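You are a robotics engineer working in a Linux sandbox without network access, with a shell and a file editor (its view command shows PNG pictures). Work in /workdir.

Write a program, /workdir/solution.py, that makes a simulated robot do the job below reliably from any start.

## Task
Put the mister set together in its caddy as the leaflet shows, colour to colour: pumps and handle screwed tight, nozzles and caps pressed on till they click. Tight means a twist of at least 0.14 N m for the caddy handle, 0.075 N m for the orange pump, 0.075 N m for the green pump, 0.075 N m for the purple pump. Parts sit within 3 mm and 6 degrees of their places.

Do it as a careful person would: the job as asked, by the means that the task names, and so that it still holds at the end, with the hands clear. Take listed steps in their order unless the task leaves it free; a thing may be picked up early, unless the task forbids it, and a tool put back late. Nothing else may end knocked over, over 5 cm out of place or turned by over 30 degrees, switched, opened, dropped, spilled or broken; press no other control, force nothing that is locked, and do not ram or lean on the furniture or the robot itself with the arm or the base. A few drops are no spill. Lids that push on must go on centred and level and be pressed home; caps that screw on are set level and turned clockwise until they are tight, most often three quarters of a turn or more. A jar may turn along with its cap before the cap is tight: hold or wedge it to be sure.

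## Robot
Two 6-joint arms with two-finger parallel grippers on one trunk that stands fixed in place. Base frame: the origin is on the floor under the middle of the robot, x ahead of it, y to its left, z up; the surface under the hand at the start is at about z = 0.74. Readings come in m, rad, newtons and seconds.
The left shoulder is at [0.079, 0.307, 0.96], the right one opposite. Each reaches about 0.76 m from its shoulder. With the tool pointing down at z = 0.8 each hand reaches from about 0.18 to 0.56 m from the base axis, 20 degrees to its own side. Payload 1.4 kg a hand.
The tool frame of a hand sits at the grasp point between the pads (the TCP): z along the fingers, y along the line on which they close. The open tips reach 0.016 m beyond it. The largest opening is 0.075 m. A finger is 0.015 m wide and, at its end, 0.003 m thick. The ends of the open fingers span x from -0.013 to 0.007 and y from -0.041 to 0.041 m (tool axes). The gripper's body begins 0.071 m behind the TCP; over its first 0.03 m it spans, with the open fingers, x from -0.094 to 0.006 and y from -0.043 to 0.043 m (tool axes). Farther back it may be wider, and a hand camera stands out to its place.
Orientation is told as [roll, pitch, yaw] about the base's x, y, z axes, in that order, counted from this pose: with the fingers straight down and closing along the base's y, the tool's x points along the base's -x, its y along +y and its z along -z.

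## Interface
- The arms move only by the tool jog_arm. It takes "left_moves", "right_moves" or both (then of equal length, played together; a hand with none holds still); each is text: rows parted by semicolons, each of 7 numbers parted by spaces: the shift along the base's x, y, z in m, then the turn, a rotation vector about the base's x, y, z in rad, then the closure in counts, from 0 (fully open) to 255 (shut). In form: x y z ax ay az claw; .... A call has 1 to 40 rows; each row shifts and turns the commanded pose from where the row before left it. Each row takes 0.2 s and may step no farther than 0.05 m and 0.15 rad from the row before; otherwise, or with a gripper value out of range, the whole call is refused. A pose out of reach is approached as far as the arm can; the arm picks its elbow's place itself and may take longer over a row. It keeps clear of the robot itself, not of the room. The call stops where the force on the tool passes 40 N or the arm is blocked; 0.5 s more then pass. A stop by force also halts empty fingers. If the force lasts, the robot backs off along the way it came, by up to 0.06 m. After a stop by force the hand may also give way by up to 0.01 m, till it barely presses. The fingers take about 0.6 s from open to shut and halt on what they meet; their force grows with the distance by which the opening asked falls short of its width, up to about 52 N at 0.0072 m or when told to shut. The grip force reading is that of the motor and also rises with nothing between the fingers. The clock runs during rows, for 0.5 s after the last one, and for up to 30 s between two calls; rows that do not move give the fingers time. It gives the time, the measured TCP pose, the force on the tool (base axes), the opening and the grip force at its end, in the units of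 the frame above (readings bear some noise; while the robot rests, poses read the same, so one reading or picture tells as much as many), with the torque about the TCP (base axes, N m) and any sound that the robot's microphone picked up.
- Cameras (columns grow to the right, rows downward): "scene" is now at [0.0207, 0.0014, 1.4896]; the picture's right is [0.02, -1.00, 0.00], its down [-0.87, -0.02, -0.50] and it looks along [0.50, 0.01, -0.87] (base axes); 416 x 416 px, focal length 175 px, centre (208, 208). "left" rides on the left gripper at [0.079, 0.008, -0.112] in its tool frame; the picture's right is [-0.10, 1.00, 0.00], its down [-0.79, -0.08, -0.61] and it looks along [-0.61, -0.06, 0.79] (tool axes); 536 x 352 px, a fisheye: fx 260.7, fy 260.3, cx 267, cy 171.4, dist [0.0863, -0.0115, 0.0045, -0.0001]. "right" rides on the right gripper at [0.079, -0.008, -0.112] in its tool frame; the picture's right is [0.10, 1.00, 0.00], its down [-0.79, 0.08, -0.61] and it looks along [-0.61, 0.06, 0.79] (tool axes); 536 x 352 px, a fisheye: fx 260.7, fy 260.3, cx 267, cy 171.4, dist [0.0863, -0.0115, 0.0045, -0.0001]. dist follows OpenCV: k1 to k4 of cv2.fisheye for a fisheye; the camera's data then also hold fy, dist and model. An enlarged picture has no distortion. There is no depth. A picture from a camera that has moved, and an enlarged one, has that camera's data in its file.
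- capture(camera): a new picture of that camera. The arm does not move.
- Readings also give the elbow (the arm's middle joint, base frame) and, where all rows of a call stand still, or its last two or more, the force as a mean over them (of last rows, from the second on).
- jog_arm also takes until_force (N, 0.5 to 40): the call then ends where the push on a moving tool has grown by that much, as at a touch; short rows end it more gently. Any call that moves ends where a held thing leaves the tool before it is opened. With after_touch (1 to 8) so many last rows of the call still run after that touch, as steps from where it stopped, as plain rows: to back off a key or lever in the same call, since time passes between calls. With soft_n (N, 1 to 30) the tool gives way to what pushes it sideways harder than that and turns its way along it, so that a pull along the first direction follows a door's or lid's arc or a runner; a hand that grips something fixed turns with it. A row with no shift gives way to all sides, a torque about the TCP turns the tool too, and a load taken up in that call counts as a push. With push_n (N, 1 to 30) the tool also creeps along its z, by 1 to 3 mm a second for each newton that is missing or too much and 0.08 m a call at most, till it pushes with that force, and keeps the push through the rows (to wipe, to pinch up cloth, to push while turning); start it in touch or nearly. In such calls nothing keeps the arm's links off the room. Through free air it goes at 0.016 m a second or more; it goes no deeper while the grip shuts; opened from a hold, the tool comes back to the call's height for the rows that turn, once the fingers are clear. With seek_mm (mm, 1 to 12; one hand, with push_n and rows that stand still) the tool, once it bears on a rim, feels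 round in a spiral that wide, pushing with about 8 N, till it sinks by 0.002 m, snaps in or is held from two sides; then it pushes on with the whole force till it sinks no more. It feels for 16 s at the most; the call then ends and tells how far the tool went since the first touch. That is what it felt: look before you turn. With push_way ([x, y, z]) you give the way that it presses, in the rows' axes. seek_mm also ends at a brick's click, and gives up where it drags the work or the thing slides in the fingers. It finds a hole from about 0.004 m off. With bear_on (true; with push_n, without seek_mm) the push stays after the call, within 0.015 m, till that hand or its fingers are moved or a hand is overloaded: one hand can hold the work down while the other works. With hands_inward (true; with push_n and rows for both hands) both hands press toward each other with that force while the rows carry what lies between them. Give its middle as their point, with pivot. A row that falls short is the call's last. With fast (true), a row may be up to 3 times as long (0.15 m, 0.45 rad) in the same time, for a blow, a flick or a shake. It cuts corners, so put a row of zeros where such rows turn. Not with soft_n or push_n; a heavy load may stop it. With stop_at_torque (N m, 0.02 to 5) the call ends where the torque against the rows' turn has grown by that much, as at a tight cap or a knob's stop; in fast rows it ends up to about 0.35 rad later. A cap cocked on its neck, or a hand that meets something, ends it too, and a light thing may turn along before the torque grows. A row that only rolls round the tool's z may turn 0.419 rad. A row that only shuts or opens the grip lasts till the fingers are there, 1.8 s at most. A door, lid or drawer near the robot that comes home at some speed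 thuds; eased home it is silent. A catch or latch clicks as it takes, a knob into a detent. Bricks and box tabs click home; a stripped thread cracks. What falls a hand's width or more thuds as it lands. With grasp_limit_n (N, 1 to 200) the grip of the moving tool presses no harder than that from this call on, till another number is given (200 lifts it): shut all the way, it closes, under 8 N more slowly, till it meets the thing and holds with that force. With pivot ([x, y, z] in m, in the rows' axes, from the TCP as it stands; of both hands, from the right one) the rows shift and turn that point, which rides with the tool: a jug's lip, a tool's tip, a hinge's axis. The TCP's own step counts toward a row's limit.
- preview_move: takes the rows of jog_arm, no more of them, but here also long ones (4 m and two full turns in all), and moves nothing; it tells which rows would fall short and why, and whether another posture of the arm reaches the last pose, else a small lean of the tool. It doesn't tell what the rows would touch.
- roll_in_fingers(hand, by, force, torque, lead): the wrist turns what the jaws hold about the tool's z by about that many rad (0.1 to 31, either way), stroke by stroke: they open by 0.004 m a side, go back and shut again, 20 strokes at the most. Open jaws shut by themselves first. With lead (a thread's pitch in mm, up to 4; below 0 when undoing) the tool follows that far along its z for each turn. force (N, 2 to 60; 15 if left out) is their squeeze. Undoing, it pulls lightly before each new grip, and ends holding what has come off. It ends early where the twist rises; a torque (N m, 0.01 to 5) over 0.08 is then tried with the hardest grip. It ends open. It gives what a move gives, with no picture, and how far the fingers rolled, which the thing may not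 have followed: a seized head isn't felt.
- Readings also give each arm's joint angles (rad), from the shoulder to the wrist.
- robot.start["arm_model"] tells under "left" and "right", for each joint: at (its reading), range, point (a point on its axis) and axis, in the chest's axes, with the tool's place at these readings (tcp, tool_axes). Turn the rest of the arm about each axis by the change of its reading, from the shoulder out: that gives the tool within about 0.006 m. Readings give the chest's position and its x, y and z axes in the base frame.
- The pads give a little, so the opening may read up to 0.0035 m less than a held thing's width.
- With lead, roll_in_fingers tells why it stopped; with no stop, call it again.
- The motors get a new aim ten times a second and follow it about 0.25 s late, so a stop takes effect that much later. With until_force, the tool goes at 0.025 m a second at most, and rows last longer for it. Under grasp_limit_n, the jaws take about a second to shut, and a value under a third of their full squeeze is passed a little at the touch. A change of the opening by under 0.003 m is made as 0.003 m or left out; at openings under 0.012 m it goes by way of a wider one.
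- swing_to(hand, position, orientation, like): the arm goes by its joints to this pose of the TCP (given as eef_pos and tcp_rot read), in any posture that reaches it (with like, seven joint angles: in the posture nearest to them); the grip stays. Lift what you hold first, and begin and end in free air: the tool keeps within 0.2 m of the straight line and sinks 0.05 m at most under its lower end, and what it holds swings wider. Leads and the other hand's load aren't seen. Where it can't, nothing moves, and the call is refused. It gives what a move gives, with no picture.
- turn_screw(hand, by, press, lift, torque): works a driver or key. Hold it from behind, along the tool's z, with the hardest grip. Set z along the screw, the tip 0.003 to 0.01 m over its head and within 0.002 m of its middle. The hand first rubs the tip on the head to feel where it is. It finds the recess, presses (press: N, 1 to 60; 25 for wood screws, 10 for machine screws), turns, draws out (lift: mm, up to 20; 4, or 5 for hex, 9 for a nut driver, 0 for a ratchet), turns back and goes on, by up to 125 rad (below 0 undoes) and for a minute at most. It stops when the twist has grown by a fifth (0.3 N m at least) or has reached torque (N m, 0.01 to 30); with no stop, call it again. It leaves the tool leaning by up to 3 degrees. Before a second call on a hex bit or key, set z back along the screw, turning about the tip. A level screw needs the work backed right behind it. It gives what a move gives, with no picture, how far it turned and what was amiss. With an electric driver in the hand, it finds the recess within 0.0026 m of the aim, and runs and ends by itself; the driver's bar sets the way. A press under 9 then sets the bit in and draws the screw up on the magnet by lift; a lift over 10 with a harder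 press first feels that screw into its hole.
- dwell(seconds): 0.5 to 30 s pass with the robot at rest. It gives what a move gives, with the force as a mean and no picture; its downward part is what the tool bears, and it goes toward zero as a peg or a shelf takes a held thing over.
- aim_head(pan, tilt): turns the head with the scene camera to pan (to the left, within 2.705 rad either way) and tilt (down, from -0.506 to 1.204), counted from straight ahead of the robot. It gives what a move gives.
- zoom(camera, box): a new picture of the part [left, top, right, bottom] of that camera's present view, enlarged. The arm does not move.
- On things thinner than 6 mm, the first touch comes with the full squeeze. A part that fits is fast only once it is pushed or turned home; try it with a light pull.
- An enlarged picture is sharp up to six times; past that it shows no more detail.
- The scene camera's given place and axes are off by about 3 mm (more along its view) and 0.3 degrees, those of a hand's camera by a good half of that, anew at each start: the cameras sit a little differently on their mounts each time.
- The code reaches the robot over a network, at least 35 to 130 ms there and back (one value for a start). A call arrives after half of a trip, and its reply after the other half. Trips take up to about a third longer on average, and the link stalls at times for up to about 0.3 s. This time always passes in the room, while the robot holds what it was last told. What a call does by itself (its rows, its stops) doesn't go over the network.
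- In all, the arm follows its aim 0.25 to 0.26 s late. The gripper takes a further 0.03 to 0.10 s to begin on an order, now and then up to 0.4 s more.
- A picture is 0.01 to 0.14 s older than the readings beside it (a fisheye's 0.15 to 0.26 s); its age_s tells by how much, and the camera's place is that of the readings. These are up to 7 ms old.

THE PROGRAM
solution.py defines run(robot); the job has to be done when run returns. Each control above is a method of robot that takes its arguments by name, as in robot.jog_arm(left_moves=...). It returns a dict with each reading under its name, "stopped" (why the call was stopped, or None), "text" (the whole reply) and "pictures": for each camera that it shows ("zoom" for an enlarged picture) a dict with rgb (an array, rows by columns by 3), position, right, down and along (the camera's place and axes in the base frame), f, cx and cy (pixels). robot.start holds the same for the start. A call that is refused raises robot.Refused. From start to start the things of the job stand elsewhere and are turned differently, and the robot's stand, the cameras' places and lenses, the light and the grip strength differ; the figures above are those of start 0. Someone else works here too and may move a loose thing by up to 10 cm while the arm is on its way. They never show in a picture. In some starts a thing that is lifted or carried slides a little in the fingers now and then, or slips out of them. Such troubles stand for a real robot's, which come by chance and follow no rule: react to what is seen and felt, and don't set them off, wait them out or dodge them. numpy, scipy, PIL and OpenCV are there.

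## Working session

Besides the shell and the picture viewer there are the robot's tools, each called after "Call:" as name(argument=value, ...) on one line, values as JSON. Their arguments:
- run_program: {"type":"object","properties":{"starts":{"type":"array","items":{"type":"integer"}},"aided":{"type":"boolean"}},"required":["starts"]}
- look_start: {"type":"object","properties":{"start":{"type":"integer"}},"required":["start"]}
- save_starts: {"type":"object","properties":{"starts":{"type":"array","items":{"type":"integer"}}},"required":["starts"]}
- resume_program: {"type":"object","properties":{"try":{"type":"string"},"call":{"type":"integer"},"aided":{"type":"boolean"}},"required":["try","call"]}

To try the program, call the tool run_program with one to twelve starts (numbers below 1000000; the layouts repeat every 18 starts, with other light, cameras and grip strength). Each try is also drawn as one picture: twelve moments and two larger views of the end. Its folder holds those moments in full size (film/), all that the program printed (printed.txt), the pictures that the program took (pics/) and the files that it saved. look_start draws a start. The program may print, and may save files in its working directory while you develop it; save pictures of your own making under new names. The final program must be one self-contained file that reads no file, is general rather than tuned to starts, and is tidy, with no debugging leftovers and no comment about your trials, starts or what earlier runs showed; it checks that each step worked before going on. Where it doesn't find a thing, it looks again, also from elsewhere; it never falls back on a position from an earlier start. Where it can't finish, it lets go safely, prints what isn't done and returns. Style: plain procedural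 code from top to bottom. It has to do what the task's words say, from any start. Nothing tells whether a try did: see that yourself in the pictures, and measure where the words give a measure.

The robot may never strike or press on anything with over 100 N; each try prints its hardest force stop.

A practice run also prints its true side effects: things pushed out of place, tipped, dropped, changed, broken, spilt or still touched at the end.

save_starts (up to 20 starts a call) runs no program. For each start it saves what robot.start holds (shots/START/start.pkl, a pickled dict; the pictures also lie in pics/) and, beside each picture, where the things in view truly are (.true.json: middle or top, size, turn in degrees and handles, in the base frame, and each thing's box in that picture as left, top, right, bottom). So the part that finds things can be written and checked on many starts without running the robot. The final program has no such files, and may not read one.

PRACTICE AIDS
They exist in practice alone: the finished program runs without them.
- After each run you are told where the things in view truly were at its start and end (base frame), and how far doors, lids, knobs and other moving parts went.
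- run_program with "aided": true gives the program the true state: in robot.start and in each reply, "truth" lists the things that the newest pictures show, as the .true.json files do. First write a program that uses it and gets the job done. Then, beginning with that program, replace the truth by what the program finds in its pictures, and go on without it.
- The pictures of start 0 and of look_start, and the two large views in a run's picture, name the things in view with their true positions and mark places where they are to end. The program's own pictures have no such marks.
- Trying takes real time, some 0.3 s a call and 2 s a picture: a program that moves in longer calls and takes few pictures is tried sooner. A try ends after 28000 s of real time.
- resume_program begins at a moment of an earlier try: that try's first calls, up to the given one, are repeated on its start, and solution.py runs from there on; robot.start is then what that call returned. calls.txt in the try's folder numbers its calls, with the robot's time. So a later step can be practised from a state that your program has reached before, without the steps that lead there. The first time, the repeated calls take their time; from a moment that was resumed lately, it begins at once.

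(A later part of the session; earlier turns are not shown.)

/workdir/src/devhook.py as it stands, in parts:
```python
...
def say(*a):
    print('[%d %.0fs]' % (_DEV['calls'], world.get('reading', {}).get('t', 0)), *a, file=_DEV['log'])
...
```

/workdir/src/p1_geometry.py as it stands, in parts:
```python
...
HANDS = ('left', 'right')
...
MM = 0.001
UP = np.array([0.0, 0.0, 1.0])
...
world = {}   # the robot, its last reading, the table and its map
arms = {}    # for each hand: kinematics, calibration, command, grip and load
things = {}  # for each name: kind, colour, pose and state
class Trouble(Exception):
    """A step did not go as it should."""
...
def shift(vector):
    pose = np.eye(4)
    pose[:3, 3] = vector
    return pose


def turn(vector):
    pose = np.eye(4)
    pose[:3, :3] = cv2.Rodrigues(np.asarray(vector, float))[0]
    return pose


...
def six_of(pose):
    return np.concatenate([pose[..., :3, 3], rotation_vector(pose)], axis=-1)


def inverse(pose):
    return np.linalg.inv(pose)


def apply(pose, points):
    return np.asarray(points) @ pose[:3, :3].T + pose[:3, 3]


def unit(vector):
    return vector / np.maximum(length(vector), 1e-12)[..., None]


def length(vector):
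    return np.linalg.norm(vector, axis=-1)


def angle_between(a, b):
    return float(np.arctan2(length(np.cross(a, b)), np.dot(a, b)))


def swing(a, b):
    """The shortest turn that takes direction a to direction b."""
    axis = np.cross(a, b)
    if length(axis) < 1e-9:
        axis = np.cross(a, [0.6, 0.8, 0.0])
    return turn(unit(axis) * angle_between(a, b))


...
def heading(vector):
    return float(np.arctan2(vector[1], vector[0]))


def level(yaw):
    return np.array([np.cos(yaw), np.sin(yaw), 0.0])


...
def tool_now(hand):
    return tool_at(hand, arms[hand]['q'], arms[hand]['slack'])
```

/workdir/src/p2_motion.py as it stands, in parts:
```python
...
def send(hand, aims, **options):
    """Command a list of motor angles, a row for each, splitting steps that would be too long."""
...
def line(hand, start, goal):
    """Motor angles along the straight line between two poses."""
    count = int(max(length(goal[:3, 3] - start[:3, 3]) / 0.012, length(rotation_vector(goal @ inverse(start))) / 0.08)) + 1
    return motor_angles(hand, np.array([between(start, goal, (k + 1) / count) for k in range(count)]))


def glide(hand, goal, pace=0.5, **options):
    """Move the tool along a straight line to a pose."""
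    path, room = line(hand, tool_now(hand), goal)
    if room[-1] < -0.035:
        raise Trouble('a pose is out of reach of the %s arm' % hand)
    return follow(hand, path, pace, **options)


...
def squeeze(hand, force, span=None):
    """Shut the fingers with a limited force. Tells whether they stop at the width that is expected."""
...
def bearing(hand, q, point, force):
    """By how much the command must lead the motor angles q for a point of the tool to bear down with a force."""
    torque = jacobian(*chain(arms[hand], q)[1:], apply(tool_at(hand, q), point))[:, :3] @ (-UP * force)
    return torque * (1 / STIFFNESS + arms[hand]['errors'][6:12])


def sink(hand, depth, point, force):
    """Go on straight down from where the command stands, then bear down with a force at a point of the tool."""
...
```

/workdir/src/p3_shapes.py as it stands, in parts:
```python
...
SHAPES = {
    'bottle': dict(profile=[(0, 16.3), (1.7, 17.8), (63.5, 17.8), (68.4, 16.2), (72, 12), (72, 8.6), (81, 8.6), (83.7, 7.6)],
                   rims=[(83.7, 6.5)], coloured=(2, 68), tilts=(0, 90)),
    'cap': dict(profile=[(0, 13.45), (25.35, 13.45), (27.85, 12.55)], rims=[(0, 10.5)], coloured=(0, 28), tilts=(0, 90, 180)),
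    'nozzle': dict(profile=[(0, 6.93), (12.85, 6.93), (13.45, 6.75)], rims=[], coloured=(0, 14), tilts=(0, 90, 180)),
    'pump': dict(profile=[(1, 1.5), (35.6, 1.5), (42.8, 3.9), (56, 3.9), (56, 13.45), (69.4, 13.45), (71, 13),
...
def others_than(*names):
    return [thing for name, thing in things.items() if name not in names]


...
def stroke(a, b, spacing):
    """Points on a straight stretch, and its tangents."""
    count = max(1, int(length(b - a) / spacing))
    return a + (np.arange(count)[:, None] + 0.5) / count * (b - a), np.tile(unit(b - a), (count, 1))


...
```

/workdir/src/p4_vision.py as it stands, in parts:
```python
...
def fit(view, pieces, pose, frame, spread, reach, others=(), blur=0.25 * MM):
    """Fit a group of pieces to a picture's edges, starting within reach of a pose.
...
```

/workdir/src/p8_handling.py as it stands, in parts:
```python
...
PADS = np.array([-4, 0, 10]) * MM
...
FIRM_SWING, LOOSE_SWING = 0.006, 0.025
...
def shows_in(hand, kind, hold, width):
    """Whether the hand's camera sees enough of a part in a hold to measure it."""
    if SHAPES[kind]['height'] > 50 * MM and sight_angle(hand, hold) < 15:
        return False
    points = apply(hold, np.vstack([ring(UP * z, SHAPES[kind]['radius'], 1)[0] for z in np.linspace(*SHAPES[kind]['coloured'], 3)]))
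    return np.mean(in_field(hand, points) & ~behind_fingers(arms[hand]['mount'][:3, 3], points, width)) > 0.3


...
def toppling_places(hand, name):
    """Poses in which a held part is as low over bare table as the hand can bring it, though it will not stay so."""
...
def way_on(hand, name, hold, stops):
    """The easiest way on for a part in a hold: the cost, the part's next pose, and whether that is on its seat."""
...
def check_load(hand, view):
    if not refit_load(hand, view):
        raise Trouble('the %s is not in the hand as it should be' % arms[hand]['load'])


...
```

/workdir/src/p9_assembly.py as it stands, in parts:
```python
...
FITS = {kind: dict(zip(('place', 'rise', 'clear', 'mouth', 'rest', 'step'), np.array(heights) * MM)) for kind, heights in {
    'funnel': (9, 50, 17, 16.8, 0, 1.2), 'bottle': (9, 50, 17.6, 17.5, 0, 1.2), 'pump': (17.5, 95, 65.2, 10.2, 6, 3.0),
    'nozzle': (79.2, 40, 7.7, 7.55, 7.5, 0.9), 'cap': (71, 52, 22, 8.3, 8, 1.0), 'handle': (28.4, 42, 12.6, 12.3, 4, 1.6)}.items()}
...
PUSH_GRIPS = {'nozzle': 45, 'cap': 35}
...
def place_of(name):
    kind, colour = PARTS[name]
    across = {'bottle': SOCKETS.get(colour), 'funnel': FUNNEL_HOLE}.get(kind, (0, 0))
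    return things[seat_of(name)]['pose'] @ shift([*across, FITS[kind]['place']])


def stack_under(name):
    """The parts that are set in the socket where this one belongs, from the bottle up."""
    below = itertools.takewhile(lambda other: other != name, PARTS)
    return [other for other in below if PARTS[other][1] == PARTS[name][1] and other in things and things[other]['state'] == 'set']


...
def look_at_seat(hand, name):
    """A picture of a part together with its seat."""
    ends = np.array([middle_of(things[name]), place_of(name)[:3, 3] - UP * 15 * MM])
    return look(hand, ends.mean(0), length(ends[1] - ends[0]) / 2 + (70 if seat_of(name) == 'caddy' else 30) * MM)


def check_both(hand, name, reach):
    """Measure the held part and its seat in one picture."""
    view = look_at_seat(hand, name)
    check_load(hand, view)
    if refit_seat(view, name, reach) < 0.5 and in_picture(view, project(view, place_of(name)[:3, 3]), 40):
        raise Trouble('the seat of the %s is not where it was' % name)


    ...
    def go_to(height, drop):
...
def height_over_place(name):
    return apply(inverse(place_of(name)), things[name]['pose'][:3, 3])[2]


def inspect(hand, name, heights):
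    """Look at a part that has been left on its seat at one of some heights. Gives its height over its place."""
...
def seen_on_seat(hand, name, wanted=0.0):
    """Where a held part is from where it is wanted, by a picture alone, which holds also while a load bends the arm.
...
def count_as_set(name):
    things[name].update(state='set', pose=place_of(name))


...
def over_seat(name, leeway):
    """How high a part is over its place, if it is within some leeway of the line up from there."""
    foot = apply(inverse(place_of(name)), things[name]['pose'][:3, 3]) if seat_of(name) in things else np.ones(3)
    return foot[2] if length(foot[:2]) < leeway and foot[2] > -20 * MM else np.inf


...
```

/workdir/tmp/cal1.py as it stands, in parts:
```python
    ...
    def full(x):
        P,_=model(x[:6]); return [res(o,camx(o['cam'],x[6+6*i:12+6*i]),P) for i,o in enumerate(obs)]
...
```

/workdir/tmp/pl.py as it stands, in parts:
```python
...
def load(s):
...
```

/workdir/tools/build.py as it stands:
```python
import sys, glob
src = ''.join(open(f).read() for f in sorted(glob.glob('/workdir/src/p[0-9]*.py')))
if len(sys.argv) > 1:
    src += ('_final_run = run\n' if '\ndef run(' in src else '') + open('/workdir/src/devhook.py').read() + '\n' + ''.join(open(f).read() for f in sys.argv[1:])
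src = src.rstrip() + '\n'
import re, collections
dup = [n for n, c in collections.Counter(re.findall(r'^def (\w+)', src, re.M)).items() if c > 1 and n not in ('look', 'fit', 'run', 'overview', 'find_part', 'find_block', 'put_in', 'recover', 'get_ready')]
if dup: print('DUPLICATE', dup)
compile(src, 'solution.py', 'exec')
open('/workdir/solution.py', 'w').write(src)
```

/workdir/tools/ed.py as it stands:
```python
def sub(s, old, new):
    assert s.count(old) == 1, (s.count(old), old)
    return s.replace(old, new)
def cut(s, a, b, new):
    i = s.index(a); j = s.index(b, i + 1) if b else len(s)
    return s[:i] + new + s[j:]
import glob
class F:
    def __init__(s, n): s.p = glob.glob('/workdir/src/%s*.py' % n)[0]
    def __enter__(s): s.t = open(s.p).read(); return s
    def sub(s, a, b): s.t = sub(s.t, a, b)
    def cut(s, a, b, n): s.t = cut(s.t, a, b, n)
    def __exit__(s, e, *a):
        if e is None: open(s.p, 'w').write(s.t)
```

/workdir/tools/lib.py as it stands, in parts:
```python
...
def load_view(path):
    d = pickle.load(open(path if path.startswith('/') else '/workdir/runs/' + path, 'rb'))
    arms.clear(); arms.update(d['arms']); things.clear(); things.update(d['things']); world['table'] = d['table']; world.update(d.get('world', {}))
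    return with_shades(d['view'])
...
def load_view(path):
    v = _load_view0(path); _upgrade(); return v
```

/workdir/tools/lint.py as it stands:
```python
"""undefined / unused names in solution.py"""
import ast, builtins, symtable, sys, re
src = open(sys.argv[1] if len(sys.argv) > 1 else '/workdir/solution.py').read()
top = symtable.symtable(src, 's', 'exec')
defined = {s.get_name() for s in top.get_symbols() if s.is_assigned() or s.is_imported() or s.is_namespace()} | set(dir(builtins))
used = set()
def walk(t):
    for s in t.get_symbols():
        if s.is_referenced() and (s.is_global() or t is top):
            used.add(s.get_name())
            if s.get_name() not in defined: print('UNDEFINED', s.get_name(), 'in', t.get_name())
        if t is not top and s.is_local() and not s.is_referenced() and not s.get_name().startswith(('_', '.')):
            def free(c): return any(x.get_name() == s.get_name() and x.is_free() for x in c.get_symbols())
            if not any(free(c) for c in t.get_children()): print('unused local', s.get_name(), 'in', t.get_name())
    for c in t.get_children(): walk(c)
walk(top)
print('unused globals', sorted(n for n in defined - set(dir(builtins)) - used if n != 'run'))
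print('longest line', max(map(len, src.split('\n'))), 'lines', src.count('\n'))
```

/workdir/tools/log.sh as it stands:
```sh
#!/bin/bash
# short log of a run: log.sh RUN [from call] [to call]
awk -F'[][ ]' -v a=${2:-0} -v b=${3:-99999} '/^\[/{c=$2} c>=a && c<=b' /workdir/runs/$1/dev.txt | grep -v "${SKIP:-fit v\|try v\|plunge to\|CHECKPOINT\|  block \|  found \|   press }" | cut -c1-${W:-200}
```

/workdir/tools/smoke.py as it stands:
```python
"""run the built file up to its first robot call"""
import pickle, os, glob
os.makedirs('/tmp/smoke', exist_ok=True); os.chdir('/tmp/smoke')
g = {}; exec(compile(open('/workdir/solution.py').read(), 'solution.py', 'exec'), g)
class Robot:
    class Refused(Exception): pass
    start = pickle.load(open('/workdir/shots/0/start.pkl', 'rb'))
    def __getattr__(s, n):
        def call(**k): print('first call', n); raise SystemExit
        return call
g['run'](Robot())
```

```bash
cd /workdir && for r in 80 87 88; do echo == $r; grep -E "attempt .*nozzle|seen height|press (3|9|15|18|21|27) |inspect .*nozzle|TROUBLE|attempt .*cap|plunge to 6" runs/044_start$r/dev.txt | awk '/attempt .*cap/{exit} /attempt .*nozzle/{p=1} p' | cut -c1-130 | sed 's/foot.*//' | head -70; done
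```

```text
== 80
[759 1454s]   attempt green nozzle 0 correction 0.0 0.0
[764 1465s]    plunge to 6.0 miss [ 1.74 -0.4   1.8 ] trim [ 3.29  2.66 -0.06]
[767 1467s]    seen height 7.4 beyond -0.3 across -0.1 dep 30 
[768 1469s]    press 3 [-3.7, 1.3, 4.1] height 3.8
[770 1471s]    press 9 [0.5, -0.3, 12.5] height 0.0
[771 1471s]    seen height 5.2 beyond -4.0 across -0.1 dep 31 
[773 1474s]    press 15 [0.0, 0.7, 16.3] height -6.9
[779 1480s]   inspect green nozzle off [ 0.06 -0.02  0.57] tilt 0.4 share 0.94
[794 1508s]   attempt purple nozzle 0 correction 0.0 0.0
[800 1521s]    plunge to 6.0 miss [0.76 0.47 0.6 ] trim [ 0.43 -0.03 -0.58]
[803 1524s]    seen height 7.2 beyond -0.9 across -0.0 dep 20 
[804 1526s]    press 3 [0.9, -0.1, 6.4] height 5.1
[806 1528s]    press 9 [0.0, 0.0, 11.2] height 2.2
[807 1528s]    seen height 5.3 beyond -4.0 across 0.0 dep 20 
[809 1531s]    press 15 [-1.3, -1.4, 17.8] height -1.3
[810 1532s]    press 18 [0.4, 1.0, 19.1] height -7.2
[816 1538s]   inspect purple nozzle off [0.01 0.08 0.07] tilt 1.7 share 0.82
[830 1557s]   attempt orange nozzle 0 correction 0.0 0.0
[835 1568s]    plunge to 6.0 miss [0.77 0.88 2.14] trim [ 2.38 -1.66 -0.02]
[838 1570s]    seen height 7.6 beyond 0.0 across -0.0 dep 20 
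[839 1572s]    press 3 [-2.4, -0.9, 5.5] height 4.9
[841 1574s]    press 9 [0.0, 0.8, 11.9] height 2.2
[842 1574s]    seen height 5.7 beyond -4.0 across -0.0 dep 21 
[844 1577s]    press 15 [-1.4, -1.7, 17.1] height -1.1
[845 1578s]    press 18 [-1.4, -0.9, 18.8] height -6.9
[851 1584s]   inspect orange nozzle off [-0.08  0.03  0.04] tilt 1.4 share 0.83
== 87
[682 1213s]   attempt purple nozzle 0 correction 0.0 0.0
[689 1229s]    plunge to 6.0 miss [0.54 1.13 2.15] trim [ 2.89 -1.74 -0.55]
[692 1231s]    seen height 7.0 beyond -1.5 across -0.0 dep 11 
[693 1231s]    seen height 7.0 beyond -1.5 across -0.0 dep 11 
[695 1233s]    seen height 7.2 beyond -1.0 across -0.0 dep 14 
[697 1235s]    press 3 [-0.4, 0.6, 3.8] height 6.1
[699 1238s]    press 9 [-2.4, -2.8, 10.8] height 1.4
[701 1240s]    press 15 [0.1, 0.2, 17.5] height -3.6
[702 1241s]    press 18 [-1.3, -1.0, 18.5] height -6.7
[703 1242s]    press 21 [0.9, 1.0, 20.9] height -9.0
[711 1251s]   inspect purple nozzle off [0.07 0.03 0.16] tilt 3.6 share 0.88
[725 1269s]   attempt orange nozzle 0 correction 0.0 0.0
[731 1282s]    plunge to 6.0 miss [1.27 1.5  2.01] trim [0.63 2.98 0.56]
[734 1285s]    seen height 7.5 beyond -0.2 across -0.1 dep 20 
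[735 1286s]    press 3 [0.7, -0.1, 6.9] height 4.6
[737 1289s]    press 9 [0.3, -0.5, 11.1] height 1.3
[738 1289s]    seen height 6.0 beyond -3.5 across -0.1 dep 21 
[740 1291s]    press 15 [0.4, -0.3, 16.8] height -3.4
[741 1292s]    press 18 [1.8, 0.5, 19.2] height -9.6
[747 1298s]   inspect orange nozzle off [ 0.07 -0.05  0.17] tilt 1.2 share 0.85
[762 1325s]   attempt green nozzle 0 correction 0.0 0.0
[768 1338s]    plunge to 6.0 miss [ 2.06 -0.93  2.63] trim [ 2.42 -3.16  1.36]
[771 1340s]    seen height 6.6 beyond -1.7 across -0.0 dep 27 
[772 1340s]    seen height 6.6 beyond -1.8 across 0.0 dep 27 
[774 1342s]    seen height 6.6 beyond -1.6 across 0.0 dep 30 
[776 1344s]    press 3 [-0.4, 0.4, 5.9] height 6.8
[778 1347s]    press 9 [-1.9, 1.8, 12.3] height 3.4
[780 1349s]    press 15 [-1.1, 1.0, 16.5] height -2.5
[786 1355s]   inspect green nozzle off [-0.   -0.02  0.31] tilt 0.3 share 1.00
== 88
[692 1287s]   attempt green nozzle 0 correction 0.0 0.0
[699 1302s]    plunge to 6.0 miss [1.01 0.12 2.41] trim [2.17 1.4  0.48]
[702 1305s]    seen height 7.6 beyond 0.1 across 0.1 dep 28 
[703 1306s]    press 3 [-0.4, 0.1, 6.8] height 5.9
[705 1308s]    press 9 [-2.1, 0.2, 11.7] height 3.4
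[706 1308s]    seen height 5.5 beyond -3.6 across 0.1 dep 30 
[708 1311s]    press 15 [-3.8, -0.2, 17.2] height 0.1
[709 1312s]    press 18 [-1.0, -0.2, 20.4] height -5.0
[715 1318s]   inspect green nozzle off [ 0.02 -0.01  0.32] tilt 0.6 share 1.00
[729 1336s]   attempt purple nozzle 0 correction 0.0 0.0
[738 1356s]    plunge to 6.0 miss [2.84 0.41 2.36] trim [ 2.2   0.88 -0.68]
[741 1359s]    seen height 9.1 beyond 3.7 across 2.6 dep 19 
[742 1359s]    seen height 9.1 beyond 3.6 across 2.6 dep 19 
[744 1361s]    seen height 18.8 beyond 4.0 across 2.6 dep 20 
[744 1361s]   attempt purple nozzle 1 correction -2.9 -2.2
[751 1376s]    plunge to 6.0 miss [ 0.55 -0.47  2.22] trim [-0.03 -2.54 -0.24]
[754 1378s]    seen height 7.6 beyond 0.1 across -2.8 dep 19 
[755 1378s]    seen height 7.6 beyond 0.1 across -2.8 dep 19 
[757 1380s]    seen height 18.5 beyond 4.0 across -3.0 dep 20 
[757 1380s]   attempt purple nozzle 2 correction -3.0 0.2
[764 1395s]    plunge to 6.0 miss [ 2.38 -0.27  2.57] trim [ 1.86  1.12 -0.7 ]
[767 1398s]    seen height 7.2 beyond -1.0 across 1.2 dep 18 
[768 1398s]    seen height 6.9 beyond -1.7 across 1.2 dep 18 
[770 1399s]    seen height 8.1 beyond 1.2 across -0.0 dep 21 
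[772 1402s]    press 3 [-3.7, 1.7, 4.4] height 7.5
[774 1404s]    press 9 [-1.8, 1.4, 10.0] height 6.3
[776 1406s]    press 15 [-1.0, 0.3, 16.6] height 3.8
[777 1408s]    press 18 [-1.4, 0.1, 19.6] height 1.1
[778 1409s]    press 21 [-1.2, -0.1, 22.1] height -0.8
[780 1411s]    press 27 [-2.1, 0.7, 28.1] height -6.7
[786 1418s]   inspect purple nozzle off [-1.52  0.77  9.33] tilt 2.3 share 0.27
[786 1418s] TROUBLE the purple nozzle is not on its seat ['attempt', 'put_in', 'put_in', 'set_on_seat', 'leave_on_seat', 'inspect'
[812 1451s]   attempt orange nozzle 0 correction 0.0 0.0
[818 1464s]    plunge to 6.0 miss [ 1.91 -0.37  1.75] trim [2.36 1.77 0.52]
[821 1466s]    seen height 7.7 beyond 0.3 across 0.0 dep 20 
[822 1468s]    press 3 [0.3, -1.0, 6.0] height 5.4
[824 1470s]    press 9 [0.0, 0.1, 11.4] height 3.0
[825 1470s]    seen height 6.0 beyond -3.5 across 0.0 dep 21 
[827 1473s]    press 15 [-1.9, -0.1, 18.1] height -0.2
[828 1474s]    press 18 [-1.4, 0.0, 19.3] height -2.9
[829 1475s]    press 21 [-1.4, -0.9, 21.2] height -7.8
[836 1483s]   inspect orange nozzle off [ 0.24  0.06 -0.47] tilt 2.2 share 0.71
[840 1489s] TROUBLE neither hand can get the purple nozzle to its place ['attempt', 'put_in', 'put_in', 'pick', 'grasp', 'hover_at
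[876 1550s] TROUBLE neither hand can get the purple nozzle to its place ['attempt', 'put_in', 'put_in', 'pick', 'grasp', 'hover_at
[888 1558s] TROUBLE neither hand can get the purple nozzle to its place ['attempt', 'put_in', 'put_in', 'pick', 'grasp', 'hover_at
[896 1558s] TROUBLE neither hand can get the purple nozzle to its place ['attempt', 'put_in', 'put_in', 'pick', 'grasp', 'hover_at
[904 1558s] TROUBLE neither hand can get the purple nozzle to its place ['attempt', 'put_in', 'put_in', 'pick', 'grasp', 'hover_at
[912 1558s] TROUBLE neither hand can get the purple nozzle to its place ['attempt', 'put_in', 'put_in', 'pick', 'grasp', 'hover_at
```

```bash
cd /workdir && cat tmp/d4.py; ls runs/044_start89 | head -30; SKIP="try v\|CHECKPOINT\|  block \|   press " W=170 tools/log.sh 044_start89 262 312; OMP_NUM_THREADS=1 python3 tmp/d4.py 044_start89/v/055.pkl
```

```text
import sys; sys.path.insert(0,'/workdir/tools')
from lib import *
import lib
def sim(cp):
    load_cp(cp) if 'cp_' in cp else load_view(cp)
    hand=holder(); name=arms[hand]['load']
    pose,on=plan_put(hand,name)
    hover = shift(UP * FITS[things[name]['kind']]['rise']) @ pose @ inverse(arms[hand]['hold'])
    rec=[]
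    lib.__dict__['send']=lambda hand,aims,**o: rec.append(np.array(aims))
    travel(hand, motor_angles(hand, hover)[0], pace=0.7, anyway=True)
    A=rec[0]; B=balls_now(hand)
    for i,q in enumerate(A):
        if i%3==0 or i==len(A)-1:
            T=tool_at(hand,q); H=T@arms[hand]['hold']
            print(i+1, 'q',q, 'tcp',(T[:3,3]*1000).round(),'axis',H[:3,2],'gap %.0f'%(clearance(hand,q,B)[0]*1000))
sim(sys.argv[1])
calls.txt
cp_end.pkl
cp_funnel_104.pkl
cp_green_bottle_169.pkl
cp_green_pump_315.pkl
cp_green_pump_519.pkl
cp_orange_bottle_141.pkl
cp_orange_bottle_225.pkl
cp_orange_pump_263.pkl
cp_orange_pump_470.pkl
cp_orange_pump_659.pkl
cp_orange_pump_673.pkl
cp_orange_pump_683.pkl
cp_orange_pump_693.pkl
cp_orange_pump_703.pkl
cp_purple_bottle_197.pkl
cp_purple_pump_337.pkl
cp_ready.pkl
dev.txt
film
film.png
pics
printed.txt
solution.py
v
[263 456s]   fit v48 s caddy 1.00 n140 [ 0.2 -0.5  0. ] [ 0.  -0.  -0.1]
[263 456s]   fit v48 s rack 0.90 n133 [-0. -0.  0.] [ 0.  0. -0.]
[263 456s]   fit v48 s leaflet 0.80 n95 [ 0. -0.  0.] [ 0.  0. -0.]
[263 456s]   fit v48 s pump 0.98 n58 [-0.1  0.3  0.4] [ 0.   0.1 -0.1]
[263 456s]   fit v48 s pump 0.92 n63 [-0.  0. -0.] [-0.   1.4  0.2]
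[263 456s]   fit v48 s nozzle 1.00 n16 [ 0.  -0.1  0. ] [-0.  0. -0.]
[263 456s]   fit v48 s nozzle 0.00 n16 [ 0.  0. -0.] [-0.  0. -0.]
[263 456s]   fit v48 s nozzle 1.00 n16 [ 0.1 -0.1 -0. ] [ 0. -0. -0.]
[263 456s]   fit v48 s cap 1.00 n28 [-0.  -0.2 -0. ] [-0.  0.  0.]
[263 456s]   fit v48 s cap 1.00 n28 [ 0. -0. -0.] [-0.  0.  0.]
[263 456s]   fit v48 s cap 1.00 n24 [-0.  -0.1 -0. ] [-0. -0.  0.]
[263 456s]   fit v48 s handle 0.98 n81 [ 0.  -0.1 -0.1] [0. 0. 0.]
[263 456s]   found green nozzle 0.88 [613.82 -33.38 748.58] [0.12 0.99 0.  ]
[267 469s]   found orange pump 0.71 [416.77  -6.09 754.79] [ 0.45  0.89 -0.02]
[267 469s]  plan orange pump left lean 88 span 3 roll 0.00 open 23 grasp 0.6 total 16.0
[271 486s]   fit v50 l pump 0.82 n137 [0.6 0.6 1.1] [ 0.  -2.6  0.1]
[272 488s]    reach miss [-0.67  1.51 -0.24]
[273 489s]    reach miss [0.32 1.15 0.1 ]
[277 494s]   fit v51 l pump 0.84 n138 [-0.3 -0.1  0.7] [0.  0.3 0.2]
[277 494s]  put: cost 15.4 [340.92 280.9  755.19] [-0.5   0.86  0.  ]
[280 502s]   fit v52 l pump 0.78 n139 [-0.  -0.   0.8] [-0.  -0.5 -0.1]
[287 513s]   fit v53 l pump 0.85 n137 [ 0.1 -0.7  0.6] [ 0.  -1.4 -0.2]
[287 513s]  plan orange pump left lean -50 span 27 roll 0.00 open 47 grasp 1.7 total 4.9
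[291 524s]   fit v54 l pump 0.85 n138 [ 0.1  1.9 -0. ] [ 0.  -1.8 -0. ]
[292 526s]    reach miss [-1.2  -0.12  0.76]
[293 527s]    reach miss [-0.82  0.59 -0.32]
[297 532s]   fit v55 l pump 0.88 n173 [-0.2 -0.   0.2] [-0.   0.9  0.1]
[297 532s]  put: cost 3.3 seat [ 0. -0.  1.]
[298 532s]   ROBOT jog_arm ['heard: thud', 'stopped in row 6 (left hand): the held thing left the tool; the commanded pose is now the measured one']
[299 536s] TROUBLE the left arm stopped: stopped in row 6 (left hand): the held thing left the tool; the commanded pose is now the measured one ['attempt', 'put_in', 'put
1 q [-0.74  0.3   2.46  0.48  0.92  1.25] tcp [308. 342. 824.] axis [-0.5   0.86  0.06] gap 51
4 q [-0.69  0.14  2.42  0.63  0.96  1.19] tcp [310. 336. 861.] axis [-0.42  0.9   0.11] gap 59
7 q [-0.59  0.09  2.41  0.61  1.01  1.09] tcp [315. 323. 864.] axis [-0.26  0.95  0.2 ] gap 46
10 q [-0.49  0.04  2.4   0.58  1.07  0.98] tcp [320. 311. 868.] axis [-0.1   0.95  0.31] gap 34
13 q [-0.39 -0.01  2.4   0.55  1.13  0.88] tcp [326. 299. 873.] axis [0.04 0.91 0.42] gap 41
16 q [-0.29 -0.06  2.39  0.52  1.19  0.77] tcp [332. 286. 879.] axis [0.16 0.83 0.53] gap 57
19 q [-0.19 -0.11  2.38  0.49  1.25  0.66] tcp [339. 272. 888.] axis [0.24 0.73 0.64] gap 59
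22 q [-0.08 -0.16  2.37  0.46  1.31  0.55] tcp [345. 258. 899.] axis [0.29 0.6  0.74] gap 53
25 q [ 0.03 -0.21  2.36  0.42  1.37  0.44] tcp [352. 241. 913.] axis [0.3  0.46 0.84] gap 49
28 q [ 0.14 -0.27  2.36  0.39  1.44  0.32] tcp [357. 223. 930.] axis [0.26 0.31 0.91] gap 45
31 q [ 0.26 -0.33  2.35  0.36  1.5   0.2 ] tcp [361. 202. 951.] axis [0.17 0.18 0.97] gap 52
34 q [ 0.38 -0.38  2.34  0.32  1.57  0.07] tcp [361. 179. 976.] axis [0.05 0.06 1.  ] gap 60
37 q [ 0.45 -0.36  2.46  0.15  1.61  0.  ] tcp [358. 167. 945.] axis [ 0.01 -0.01  1.  ] gap 42
39 q [ 0.45 -0.34  2.52  0.07  1.61  0.  ] tcp [356. 167. 928.] axis [ 0.01 -0.01  1.  ] gap 25
```

```bash
cd /workdir && cat > tmp/ed1.py <<'EOF'
import sys; sys.path.insert(0,'/workdir/tools')
from ed import F
with F('p3') as f:
    f.sub("""    'handle': dict(profile=[(0, 13), (1, 13), (7.9, 8.55), (13, 8.55), (13, 3.95), (116.9, 3.95), (116.9, 8.6), (122.5, 14),
                            (139.3, 14), (141.5, 12.8)], rims=[], coloured=(120, 141), tilts=(0, 89.5, 180)),""",
"""    'handle': dict(profile=[(0, 3), (2.3, 3), (2.3, 13), (3.3, 13), (10.2, 8.55), (15.3, 8.55), (15.3, 3.95), (119.2, 3.95),
                            (119.2, 8.6), (124.8, 14), (141.6, 14), (143.8, 12.8)], rims=[], coloured=(122.5, 143.5),
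                   tilts=(0, 89.5, 180)),""")
    f.sub("lines.append(stroke(out * r0 + UP * z0, out * r1 + UP * z1, spacing))",
          "lines.append(stroke(out * r0 + UP * z0, out * r1 + UP * z1, spacing * (3 if z1 - z0 > 0.08 else 1)))")
with F('p7') as f:
    f.sub("size = SHAPES[kind]['radius'] * view['f'] / apply(view['to camera'], middle)[2]",
          "size = SHAPES[kind]['radius'] * view['f'] / np.clip(apply(view['to camera'], middle)[2], 0.1, 1.5)")
with F('p8') as f:
    f.sub("'handle': (131 * MM, 27.6 * MM, 50)}", "'handle': (133 * MM, 27.6 * MM, 50)}")
    f.sub("""    if not np.isfinite(way[0]) and toppling_places(hand, name):
        way = way_on(hand, name, arms[hand]['hold'], (toppling_places(hand, name), 0.0))
        world['upset'] = True
""", """    places = [] if np.isfinite(way[0]) else toppling_places(hand, name)
    if places:
        way = way_on(hand, name, arms[hand]['hold'], (places, np.zeros(len(places))))
        world['upset'] = True
""")
EOF
python3 tmp/ed1.py && cat > tmp/e1.py <<'EOF'
# first fit vs wide fits of the held part, on all saved held views
import sys; sys.path.insert(0,'/workdir/tools')
from lib import *
for run in sys.argv[1:]:
  for p in sorted(glob.glob('/workdir/'+run+'/v/*.pkl')):
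    d=pickle.load(open(p,'rb'))
    hs=[h for h in HANDS if d['arms'][h]['load']]
    if not hs or d['view']['camera']!=hs[0]: continue
    view=load_view(p); hand=hs[0]; arm=arms[hand]
    thing,tool=things[arm['load']],tool_now(hand)
    if thing['kind']=='handle': arm['hold']=arm['hold']@shift(-UP*2.3*MM); thing['pose']=tool@arm['hold']
    if not shows_in(hand, thing['kind'], arm['hold'], arm['width']): continue
    pieces, roll = [(thing['kind'], np.eye(4))], 0.015 + 0.7 * abs(arm['hold'][1, 2]) * (abs(arm['hold'][1, 2]) > 0.08)
    frame = shift(apply(tool, PADS)) @ swing(level(heading(tool[:, 1])), tool[:3, 1]) @ turn(UP * (heading(tool[:, 1]) - np.pi / 2))
    pose, share, _ = fit(view, pieces, thing['pose'], frame, [0.7 * MM, 1 * MM, 1.5 * MM, roll, arm.get('swing',.025), roll], 3 * MM)
    if share>=0.8 and thing['kind']!='handle': continue
    out=[]
    for angle, slide in itertools.product((0,-.07,.07,-.14,.14,-0.25, 0.25, -0.45, 0.45, -0.8, 0.8, -1.2, 1.2), (0, -10 * MM)):
        start = frame @ shift(UP * slide) @ turn([0, angle, 0]) @ inverse(frame) @ thing['pose']
        wide, ws, _ = fit(view, pieces, start, frame, [1.5 * MM, 1 * MM, 6 * MM, roll, 0.15, roll], 8 * MM)
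        s=six_of(inverse(frame)@wide@inverse(thing['pose'])@frame)
        out.append((ws,np.degrees(s[4]),s[2]*1000,wide))
    out.sort(key=lambda o:-o[0])
    t=d['truth'].get(next((k for k in d['truth'] if all(w in k for w in arm['load'].split())),''),{})
    mid=np.array(t.get('middle',[np.nan]*3))
    err=lambda P: length(apply(P,thing['middle'])-mid)*1000
    print(p.split('runs/')[1][:-4].replace('_start','/').replace('/v/',':'), arm['load'][:1]+thing['kind'], 'first %.2f err %.1f |'%(share,err(pose)), ' | '.join('%.2f %+.0fd %+.0fmm e%.1f'%(*o[:3],err(o[3])) for o in out[:1]+[o for o in out if abs(o[1]-out[0][1])>4][:1]),flush=True)
EOF
python3 - <<'EOF'
import pickle
d=pickle.load(open('/workdir/runs/044_start85/v/168.pkl','rb'))
print([ (k,v) for k,v in d['truth'].items() if 'handle' in k or 'green pump' in k])
EOF
(OMP_NUM_THREADS=1 python3 tmp/e1.py runs/044_start8[025]* runs/044_start78 > tmp/e1a.txt 2>&1 &  OMP_NUM_THREADS=1 python3 tmp/e1.py runs/044_start8[6789]* > tmp/e1b.txt 2>&1; wait); cat tmp/e1a.txt tmp/e1b.txt | wc -l;  cat tmp/e1a.txt tmp/e1b.txt | grep -v "first \(0.9\|1.0\)" | cut -c5-
```

```text
[('caddy handle', {'name': 'caddy handle', 'centre': [0.419, 0.121, 0.858], 'size': [0.028, 0.028, 0.144], 'yaw': 101.0, 'tilt': 4, 'foot_top_z': [0.785, 0.931]}), ('green pump', {'name': 'green pump', 'centre': [0.47, 0.091, 0.81], 'size': [0.027, 0.027, 0.087], 'yaw': 157.0, 'tilt': 0, 'foot_top_z': [0.766, 0.853]})]
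58
80:085 ppump first 0.72 err nan | 0.90 +12d +1mm enan | 0.70 -2d -9mm enan
80:158 pcap first 0.80 err nan | 0.94 -2d +1mm enan | 0.56 +15d -2mm enan
80:176 hhandle first 0.85 err nan | 0.85 -0d +0mm enan | 0.77 +47d -2mm enan
82:022 ffunnel first 0.79 err nan | 0.80 -2d -1mm enan | 0.51 +66d -6mm enan
82:040 obottle first 0.67 err nan | 0.89 +0d -1mm enan | 0.83 +7d -1mm enan
82:041 obottle first 0.63 err nan | 0.86 -7d +1mm enan | 0.72 +2d -10mm enan
82:046 ppump first 0.79 err nan | 0.78 +1d -2mm enan | 0.76 +7d -6mm enan
82:047 ppump first 0.27 err nan | 0.85 -17d -5mm enan | 0.55 -23d -3mm enan
82:050 ppump first 0.73 err nan | 0.78 +3d -0mm enan | 0.75 -3d -7mm enan
82:067 gpump first 0.53 err nan | 0.62 -2d +1mm enan | 0.59 +4d -4mm enan
82:088 opump first 0.76 err nan | 0.79 +0d -0mm enan | 0.68 +10d -5mm enan
82:091 opump first 0.79 err nan | 0.86 -0d -1mm enan | 0.66 +19d -4mm enan
82:157 hhandle first 0.88 err nan | 0.88 -0d +0mm enan | 0.75 +6d +1mm enan
82:158 hhandle first 0.86 err nan | 0.88 +1d +0mm enan | 0.77 +42d -1mm enan
82:159 hhandle first 0.86 err nan | 0.86 +1d +0mm enan | 0.73 +42d -2mm enan
85:040 pbottle first 0.70 err nan | 0.81 +3d -1mm enan | 0.71 -12d +4mm enan
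85:050 gpump first 0.69 err nan | 0.74 +2d +0mm enan | 0.60 -6d -11mm enan
85:067 opump first 0.27 err nan | 0.54 +12d +6mm enan | 0.52 +20d +1mm enan
85:073 opump first 0.75 err nan | 0.76 -0d +1mm enan | 0.69 -4d -6mm enan
85:089 ppump first 0.68 err nan | 0.69 -1d -1mm enan | 0.64 +12d -4mm enan
85:169 hhandle first 0.71 err nan | 0.99 +3d +0mm enan | 0.79 +39d -1mm enan
85:176 hhandle first 0.67 err nan | 0.87 -10d -0mm enan | 0.86 -46d -2mm enan
85:177 hhandle first 0.87 err nan | 0.91 +3d -0mm enan | 0.88 -22d -3mm enan
78:024 ffunnel first 0.77 err nan | 0.89 +0d -1mm enan | 0.55 +4d +0mm enan
78:048 ppump first 0.75 err nan | 0.76 -3d -1mm enan | 0.63 +3d +0mm enan
78:105 pnozzle first 0.00 err nan | 0.89 +63d -3mm enan | 0.76 +51d -1mm enan
86:045 ppump first 0.47 err nan | 0.64 +45d -4mm enan | 0.48 -0d -1mm enan
87:047 ppump first 0.78 err nan | 0.81 +1d -2mm enan | 0.61 -12d -9mm enan
87:050 ppump first 0.78 err nan | 0.83 +3d -3mm enan | 0.71 -7d +1mm enan
87:069 opump first 0.76 err nan | 0.76 -0d -0mm enan | 0.64 -5d -3mm enan
87:086 gpump first 0.62 err nan | 0.65 -0d -0mm enan | 0.51 +49d +6mm enan
87:089 gpump first 0.73 err nan | 0.83 +2d +0mm enan | 0.65 -4d -8mm enan
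87:155 hhandle first 0.87 err nan | 0.95 -2d +1mm enan | 0.93 +6d +0mm enan
87:156 hhandle first 0.81 err nan | 0.86 -1d +0mm enan | 0.85 +9d -3mm enan
87:157 hhandle first 0.88 err nan | 0.94 -1d +0mm enan | 0.84 +8d -1mm enan
88:029 gbottle first 0.78 err nan | 0.81 +0d +1mm enan | 0.75 -5d -9mm enan
88:067 ppump first 0.72 err nan | 0.73 -1d -1mm enan | 0.70 +5d -0mm enan
88:071 ppump first 0.77 err nan | 0.79 +4d -1mm enan | 0.60 -11d -4mm enan
88:109 gnozzle first 0.00 err nan | 0.95 +53d +1mm enan | 0.95 +57d +0mm enan
89:025 ffunnel first 0.73 err nan | 0.91 +0d -1mm enan | 0.50 +66d -4mm enan
89:036 gbottle first 0.73 err nan | 0.93 -0d -0mm enan | 0.82 +5d -1mm enan
89:052 opump first 0.78 err nan | 0.83 +0d -0mm enan | 0.57 -5d -0mm enan
89:086 gpump first 0.79 err nan | 0.89 -2d -1mm enan | 0.78 +6d -1mm enan
```

```bash
cd /workdir && cat > tmp/ed2.py <<'EOF'
import sys; sys.path.insert(0,'/workdir/tools')
from ed import F
with F('p8') as f:
    f.cut("    for angle, slide in itertools.product((0, -0.2, 0.2", "    if share > 0.45:\n        arm['hold'] = squared", """    needed = share + 0.13
    for angle, slide in itertools.product(SWINGS if share < 0.8 else (), (0, -10 * MM)):
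        start = frame @ shift(UP * slide) @ turn([0, angle, 0]) @ inverse(frame) @ thing['pose']
        wide, wide_share, _ = fit(view, pieces, start, frame, [1.5 * MM, 1 * MM, 6 * MM, roll, 0.15, roll], 8 * MM)
        score = wide_share - 0.25 * angle_between(wide[:3, 2], thing['pose'][:3, 2])
        if score > needed and wide_share > 0.6:
            pose, share, needed, arm['swing'] = wide, wide_share, score, LOOSE_SWING
""")
    f.sub("FIRM_SWING, LOOSE_SWING = 0.006, 0.025\n", "FIRM_SWING, LOOSE_SWING = 0.006, 0.025\nSWINGS = (0, -0.07, 0.07, -0.14, 0.14, -0.25, 0.25, -0.45, 0.45, -0.8, 0.8, -1.2, 1.2)\n")
with F('p9') as f:
    f.cut("        if kind in PUSH_GRIPS:\n            go_to(", "        arm['swing'] = LOOSE_SWING\n", """        if kind in PUSH_GRIPS:
            miss = go_to(heights['mouth'] - 1.5 * MM, 24 * MM)
            squeeze(hand, PUSH_GRIPS[kind])
            sink(hand, 0, arm['hold'][:3, 3], 2)
            arm['touch'] = tool_now(hand)
            aside = press_on(hand, name)
            if aside is None:
                return
            correction = np.clip(correction - 0.7 * (aside - wanted - miss * [1, 1, 0]), -6 * MM, 6 * MM)
        else:
            go_to(heights['mouth'] - (3 if kind == 'pump' else 6.5) * MM, 27 * MM)
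            arm['swing'] = LOOSE_SWING
            if kind == 'handle':
                check_both(hand, name, 4 * MM)
            if kind == 'pump' or over_seat(name, 6 * MM) < heights['mouth'] - 3.5 * MM:
                sink(hand, max(height_over_place(name) - heights['rest'], 0), apply(arm['hold'], lip), 3)
                return
""")
    f.cut("def seen_on_seat(", "def count_as_set(", '''def seen_on_seat(hand, name):
    """Where a held part is from its place, by a picture alone, which holds also while a load bends the arm.

    The picture gives a sight line. Gives its point nearest to the seat's axis, where the part is if it is centred,
    and how far the part is aside if it rests on its seat's mouth.
    """
    view = look_at_seat(hand, name)
    check_load(hand, view)
    seat, place = stack_under(name), place_of(name)
    pieces = [(things[part]['kind'], inverse(place) @ things[part]['pose']) for part in seat]
    pose, share, _ = fit(view, pieces, place, place, [5 * MM] * 3 + [0.03] * 3, 11 * MM, others_than(*seat), 0)
    if share < 0.5:
        raise Trouble('the seat of the %s does not show' % name)
    eye, foot = apply(place @ inverse(pose), [view['eye'], things[name]['pose'][:3, 3]]) - place[:3, 3]
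    ray = unit(foot - eye)
    over = foot - ray * (foot[:2] @ ray[:2]) / (ray[:2] @ ray[:2])
    beyond = np.clip((FITS[things[name]['kind']]['mouth'] - over[2]) * ray[2] / (ray[2] ** 2 + 0.03), -4 * MM, 4 * MM)
    say('   seen height %.1f beyond %.1f across %.1f dep %.0f' % (over[2] * 1000, beyond * 1000, np.cross(unit(ray * [1, 1, 0]), over)[2] * 1000, -np.degrees(np.arcsin(ray[2]))))
    return over, (over + beyond * ray) * [1, 1, 0]


def press_home(hand, name, touch):
    """Press a held part down harder and harder till it snaps. Tells whether it has been pressed in full.

    Given the height at which the part touched, stop early unless it gives way from there along the seat's axis.
    """
    arm = arms[hand]
    aim, load, caught = arm['aim'], bearing(hand, arm['q'], arm['hold'][:3, 3], 1.0), True
    for force in range(3, 28, 3):
        try:
            send(hand, np.linspace(arm['aim'], aim + force * load, 4)[1:])
        except Stopped:
            break
        say('   press', force, world['reading'][hand + '_ft_force'], 'height %.1f' % (height_over_place(name) * 1000))
        if force == 9 and touch is not None and not arm['snapped']:
            over = seen_on_seat(hand, name)[0]
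            caught = over[2] < touch - 0.7 * MM and length(over[:2]) < (0.7 if things[name]['kind'] == 'nozzle' else 2) * MM
        if arm['snapped'] or not caught:
            break
    send(hand, np.linspace(arm['aim'], aim, force // 4 + 2)[1:])
    things[name]['presses'] = things[name].get('presses', 0) + caught
    return caught or arm['snapped']


def comes_free(hand, name):
    """Lift a held part a little and tell whether its seat stays behind; if that comes along, put both back."""
    arm = arms[hand]
    height = min(seen_on_seat(hand, name)[0][2], FITS[things[name]['kind']]['mouth'] + 2 * MM)
    glide(hand, shift(UP * 12 * MM) @ arm['touch'], 0.3, learn=False)
    if seen_on_seat(hand, name)[0][2] > height + 3 * MM:
        arm['touch'] = None
        return True
    glide(hand, arm['touch'], 0.3, learn=False)
    return False


def press_on(hand, name):
    """Press home a held part that touches its seat. If it is not centred, lift it off and give how far it was aside.

    A nozzle that is pressed hard off centre jams on the stem, so it has to be seen to give way first, or to hold on.
    """
    kind = things[name]['kind']
    for tugs in range(3):
        over, aside = seen_on_seat(hand, name)
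        sure = tugs == 2 or kind == 'cap' and over[2] < FITS[kind]['mouth'] - 3 * MM
        if (tugs or kind == 'cap' or length(aside) < 2.5 * MM) and press_home(hand, name, None if sure else over[2]):
            return None
        if comes_free(hand, name):
            break
    return aside


''')
    f.sub("""    press_home(hand, name)
    if arms[hand]['snapped'] or not comes_free(hand, name):
        leave_on_seat""", """    if press_on(hand, name) is None:
        leave_on_seat""")
    f.sub("if inspect(hand, name, [0.0]) > 4 * MM:", "if inspect(hand, name, [0.0]) > 2.5 * MM:")
EOF
python3 tmp/ed2.py && sed -n '/^def enter/,/^def height_over/p' src/p9_assembly.py | tail -32; grep -h "inspect handle" runs/044_start8[027]/dev.txt runs/044_start78/dev.txt | cut -c1-100
```

```text
            trim = trim - go_to(heights['clear'] + 13 * MM, 18 * MM)
        trim = trim - go_to(heights['clear'] + 6 * MM, 18 * MM) * (0.8 if attempt == 0 else 0.3)
        check_both(hand, name, 4 * MM)
        if kind == 'pump' and any(go_to(heights['clear'] - depth, 18 * MM)[2] > 4 * MM for depth in (8 * MM, 24 * MM)):
            continue
        for count in range(5):
            miss = go_to(heights['mouth'] + 4.5 * MM, 18 * MM)
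            trim = trim - 0.5 * miss
            if length(miss[:2]) < (0.45 + 0.1 * count) * MM and abs(miss[2]) < 2 * MM:
                break
        if kind in PUSH_GRIPS:
            miss = go_to(heights['mouth'] - 1.5 * MM, 24 * MM)
            squeeze(hand, PUSH_GRIPS[kind])
            sink(hand, 0, arm['hold'][:3, 3], 2)
            arm['touch'] = tool_now(hand)
            aside = press_on(hand, name)
            if aside is None:
                return
            correction = np.clip(correction - 0.7 * (aside - wanted - miss * [1, 1, 0]), -6 * MM, 6 * MM)
        else:
            go_to(heights['mouth'] - (3 if kind == 'pump' else 6.5) * MM, 27 * MM)
            arm['swing'] = LOOSE_SWING
            if kind == 'handle':
                check_both(hand, name, 4 * MM)
            if kind == 'pump' or over_seat(name, 6 * MM) < heights['mouth'] - 3.5 * MM:
                sink(hand, max(height_over_place(name) - heights['rest'], 0), apply(arm['hold'], lip), 3)
                return
        arm['swing'] = LOOSE_SWING
    raise Trouble('the %s does not go in' % name)


def height_over_place(name):
[1004 1801s]   inspect handle off [-0.02  0.    6.99] tilt 0.4 share 0.96
[1009 1806s]   inspect handle off [ 0.   -0.15  6.32] tilt 0.2 share 0.95
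[1011 1809s]   inspect handle off [ 0.11 -0.52  6.6 ] tilt 0.5 share 0.96
[1033 1857s]   inspect handle off [ 0.16 -0.46  5.8 ] tilt 0.7 share 0.95
[1055 1906s]   inspect handle off [ 0.16 -0.48  4.9 ] tilt 0.6 share 0.95
[1077 1955s]   inspect handle off [ 0.11 -0.51  3.92] tilt 0.5 share 0.97
[1099 2004s]   inspect handle off [ 0.17 -0.49  3.15] tilt 0.7 share 0.96
[1123 2043s]   inspect handle off [ 0.01 -0.53  2.64] tilt 0.5 share 0.98
[983 1649s]   inspect handle off [-0.29  0.08  5.79] tilt 0.3 share 0.97
[988 1654s]   inspect handle off [-0.03  0.04  4.98] tilt 0.3 share 0.89
[990 1657s]   inspect handle off [-0.12 -0.15  4.5 ] tilt 0.3 share 0.93
[1012 1702s]   inspect handle off [-0.07 -0.11  3.55] tilt 0.3 share 0.88
[1034 1749s]   inspect handle off [0.48 0.22 0.87] tilt 1.0 share 0.84
[1056 1795s]   inspect handle off [-0.36 -0.17  2.56] tilt 0.3 share 0.93
[1078 1841s]   inspect handle off [-0.16 -0.01  0.97] tilt 0.5 share 0.87
[1102 1879s]   inspect handle off [ 0.37  0.14 -1.06] tilt 0.8 share 0.83
[955 1584s]   inspect handle off [0.39 0.34 6.3 ] tilt 0.3 share 1.00
[961 1598s]   inspect handle off [-0.21  0.04  6.15] tilt 0.2 share 1.00
[963 1600s]   inspect handle off [-0.2  -0.21  6.47] tilt 0.7 share 0.94
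[985 1645s]   inspect handle off [-0.28 -0.16  5.95] tilt 1.0 share 0.95
[1007 1689s]   inspect handle off [-0.31 -0.17  5.12] tilt 1.0 share 0.91
[1029 1734s]   inspect handle off [-0.26 -0.18  4.25] tilt 0.9 share 0.95
[1051 1777s]   inspect handle off [-0.3  -0.17  3.52] tilt 0.9 share 0.91
[1074 1825s]   inspect handle off [-0.25 -0.16  2.79] tilt 1.0 share 0.95
[1083 1835s]   inspect handle off [-0.11 -0.18  2.76] tilt 1.4 share 0.85
[922 1545s]   inspect handle off [ 0.06 -0.28  5.65] tilt 0.2 share 0.94
[927 1550s]   inspect handle off [ 0.26 -0.03  6.3 ] tilt 0.1 share 0.88
[929 1552s]   inspect handle off [ 0.34 -0.03  6.58] tilt 0.4 share 0.90
[951 1598s]   inspect handle off [0.37 0.04 5.7 ] tilt 0.3 share 0.91
[973 1644s]   inspect handle off [0.38 0.05 4.71] tilt 0.3 share 0.93
[995 1690s]   inspect handle off [0.35 0.06 3.91] tilt 0.4 share 0.93
[1017 1736s]   inspect handle off [ 0.33 -0.05  2.96] tilt 0.3 share 0.93
[1041 1773s]   inspect handle off [0.41 0.04 2.55] tilt 0.3 share 0.92
```

```bash
cd /workdir && cat exp/log.py exp/full.py && python3 tools/build.py exp/log.py exp/full.py && python3 tools/lint.py | grep -v "unused local"; OMP_NUM_THREADS=1 python3 tools/smoke.py 2>&1 | tail -5
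```

```text
def true_of(n): return _DEV.get('truth', {}).get({'funnel': 'refill funnel', 'handle': 'caddy handle', 'caddy': 'bamboo caddy'}.get(n, n))
_put_in0 = put_in
def put_in(name):
    if is_set(name): return
    checkpoint('%s_%d' % (name.replace(' ', '_'), _DEV['calls']))
    _put_in0(name)
    t, c = true_of(name), true_of('caddy')
    say('DONE', name, t and c and ((np.array(t['centre']) - c['centre']) * 1000, t['tilt'], c['centre'], c['yaw']), 'cpu %.0f' % _time.process_time())
_recover0 = recover
def recover():
    _DEV['troubles'] = _DEV.get('troubles', 0) + 1
    if _DEV['troubles'] > _DEV.get('max troubles', 8): raise RuntimeError('too many troubles')
    _recover0()
_get_ready0 = get_ready
def get_ready():
    _get_ready0(); checkpoint('ready')
def experiment(robot):
    _DEV['max troubles'] = 8
    _final_run(robot)
unused globals ['restore']
longest line 224 lines 2396
first call jog_arm
```

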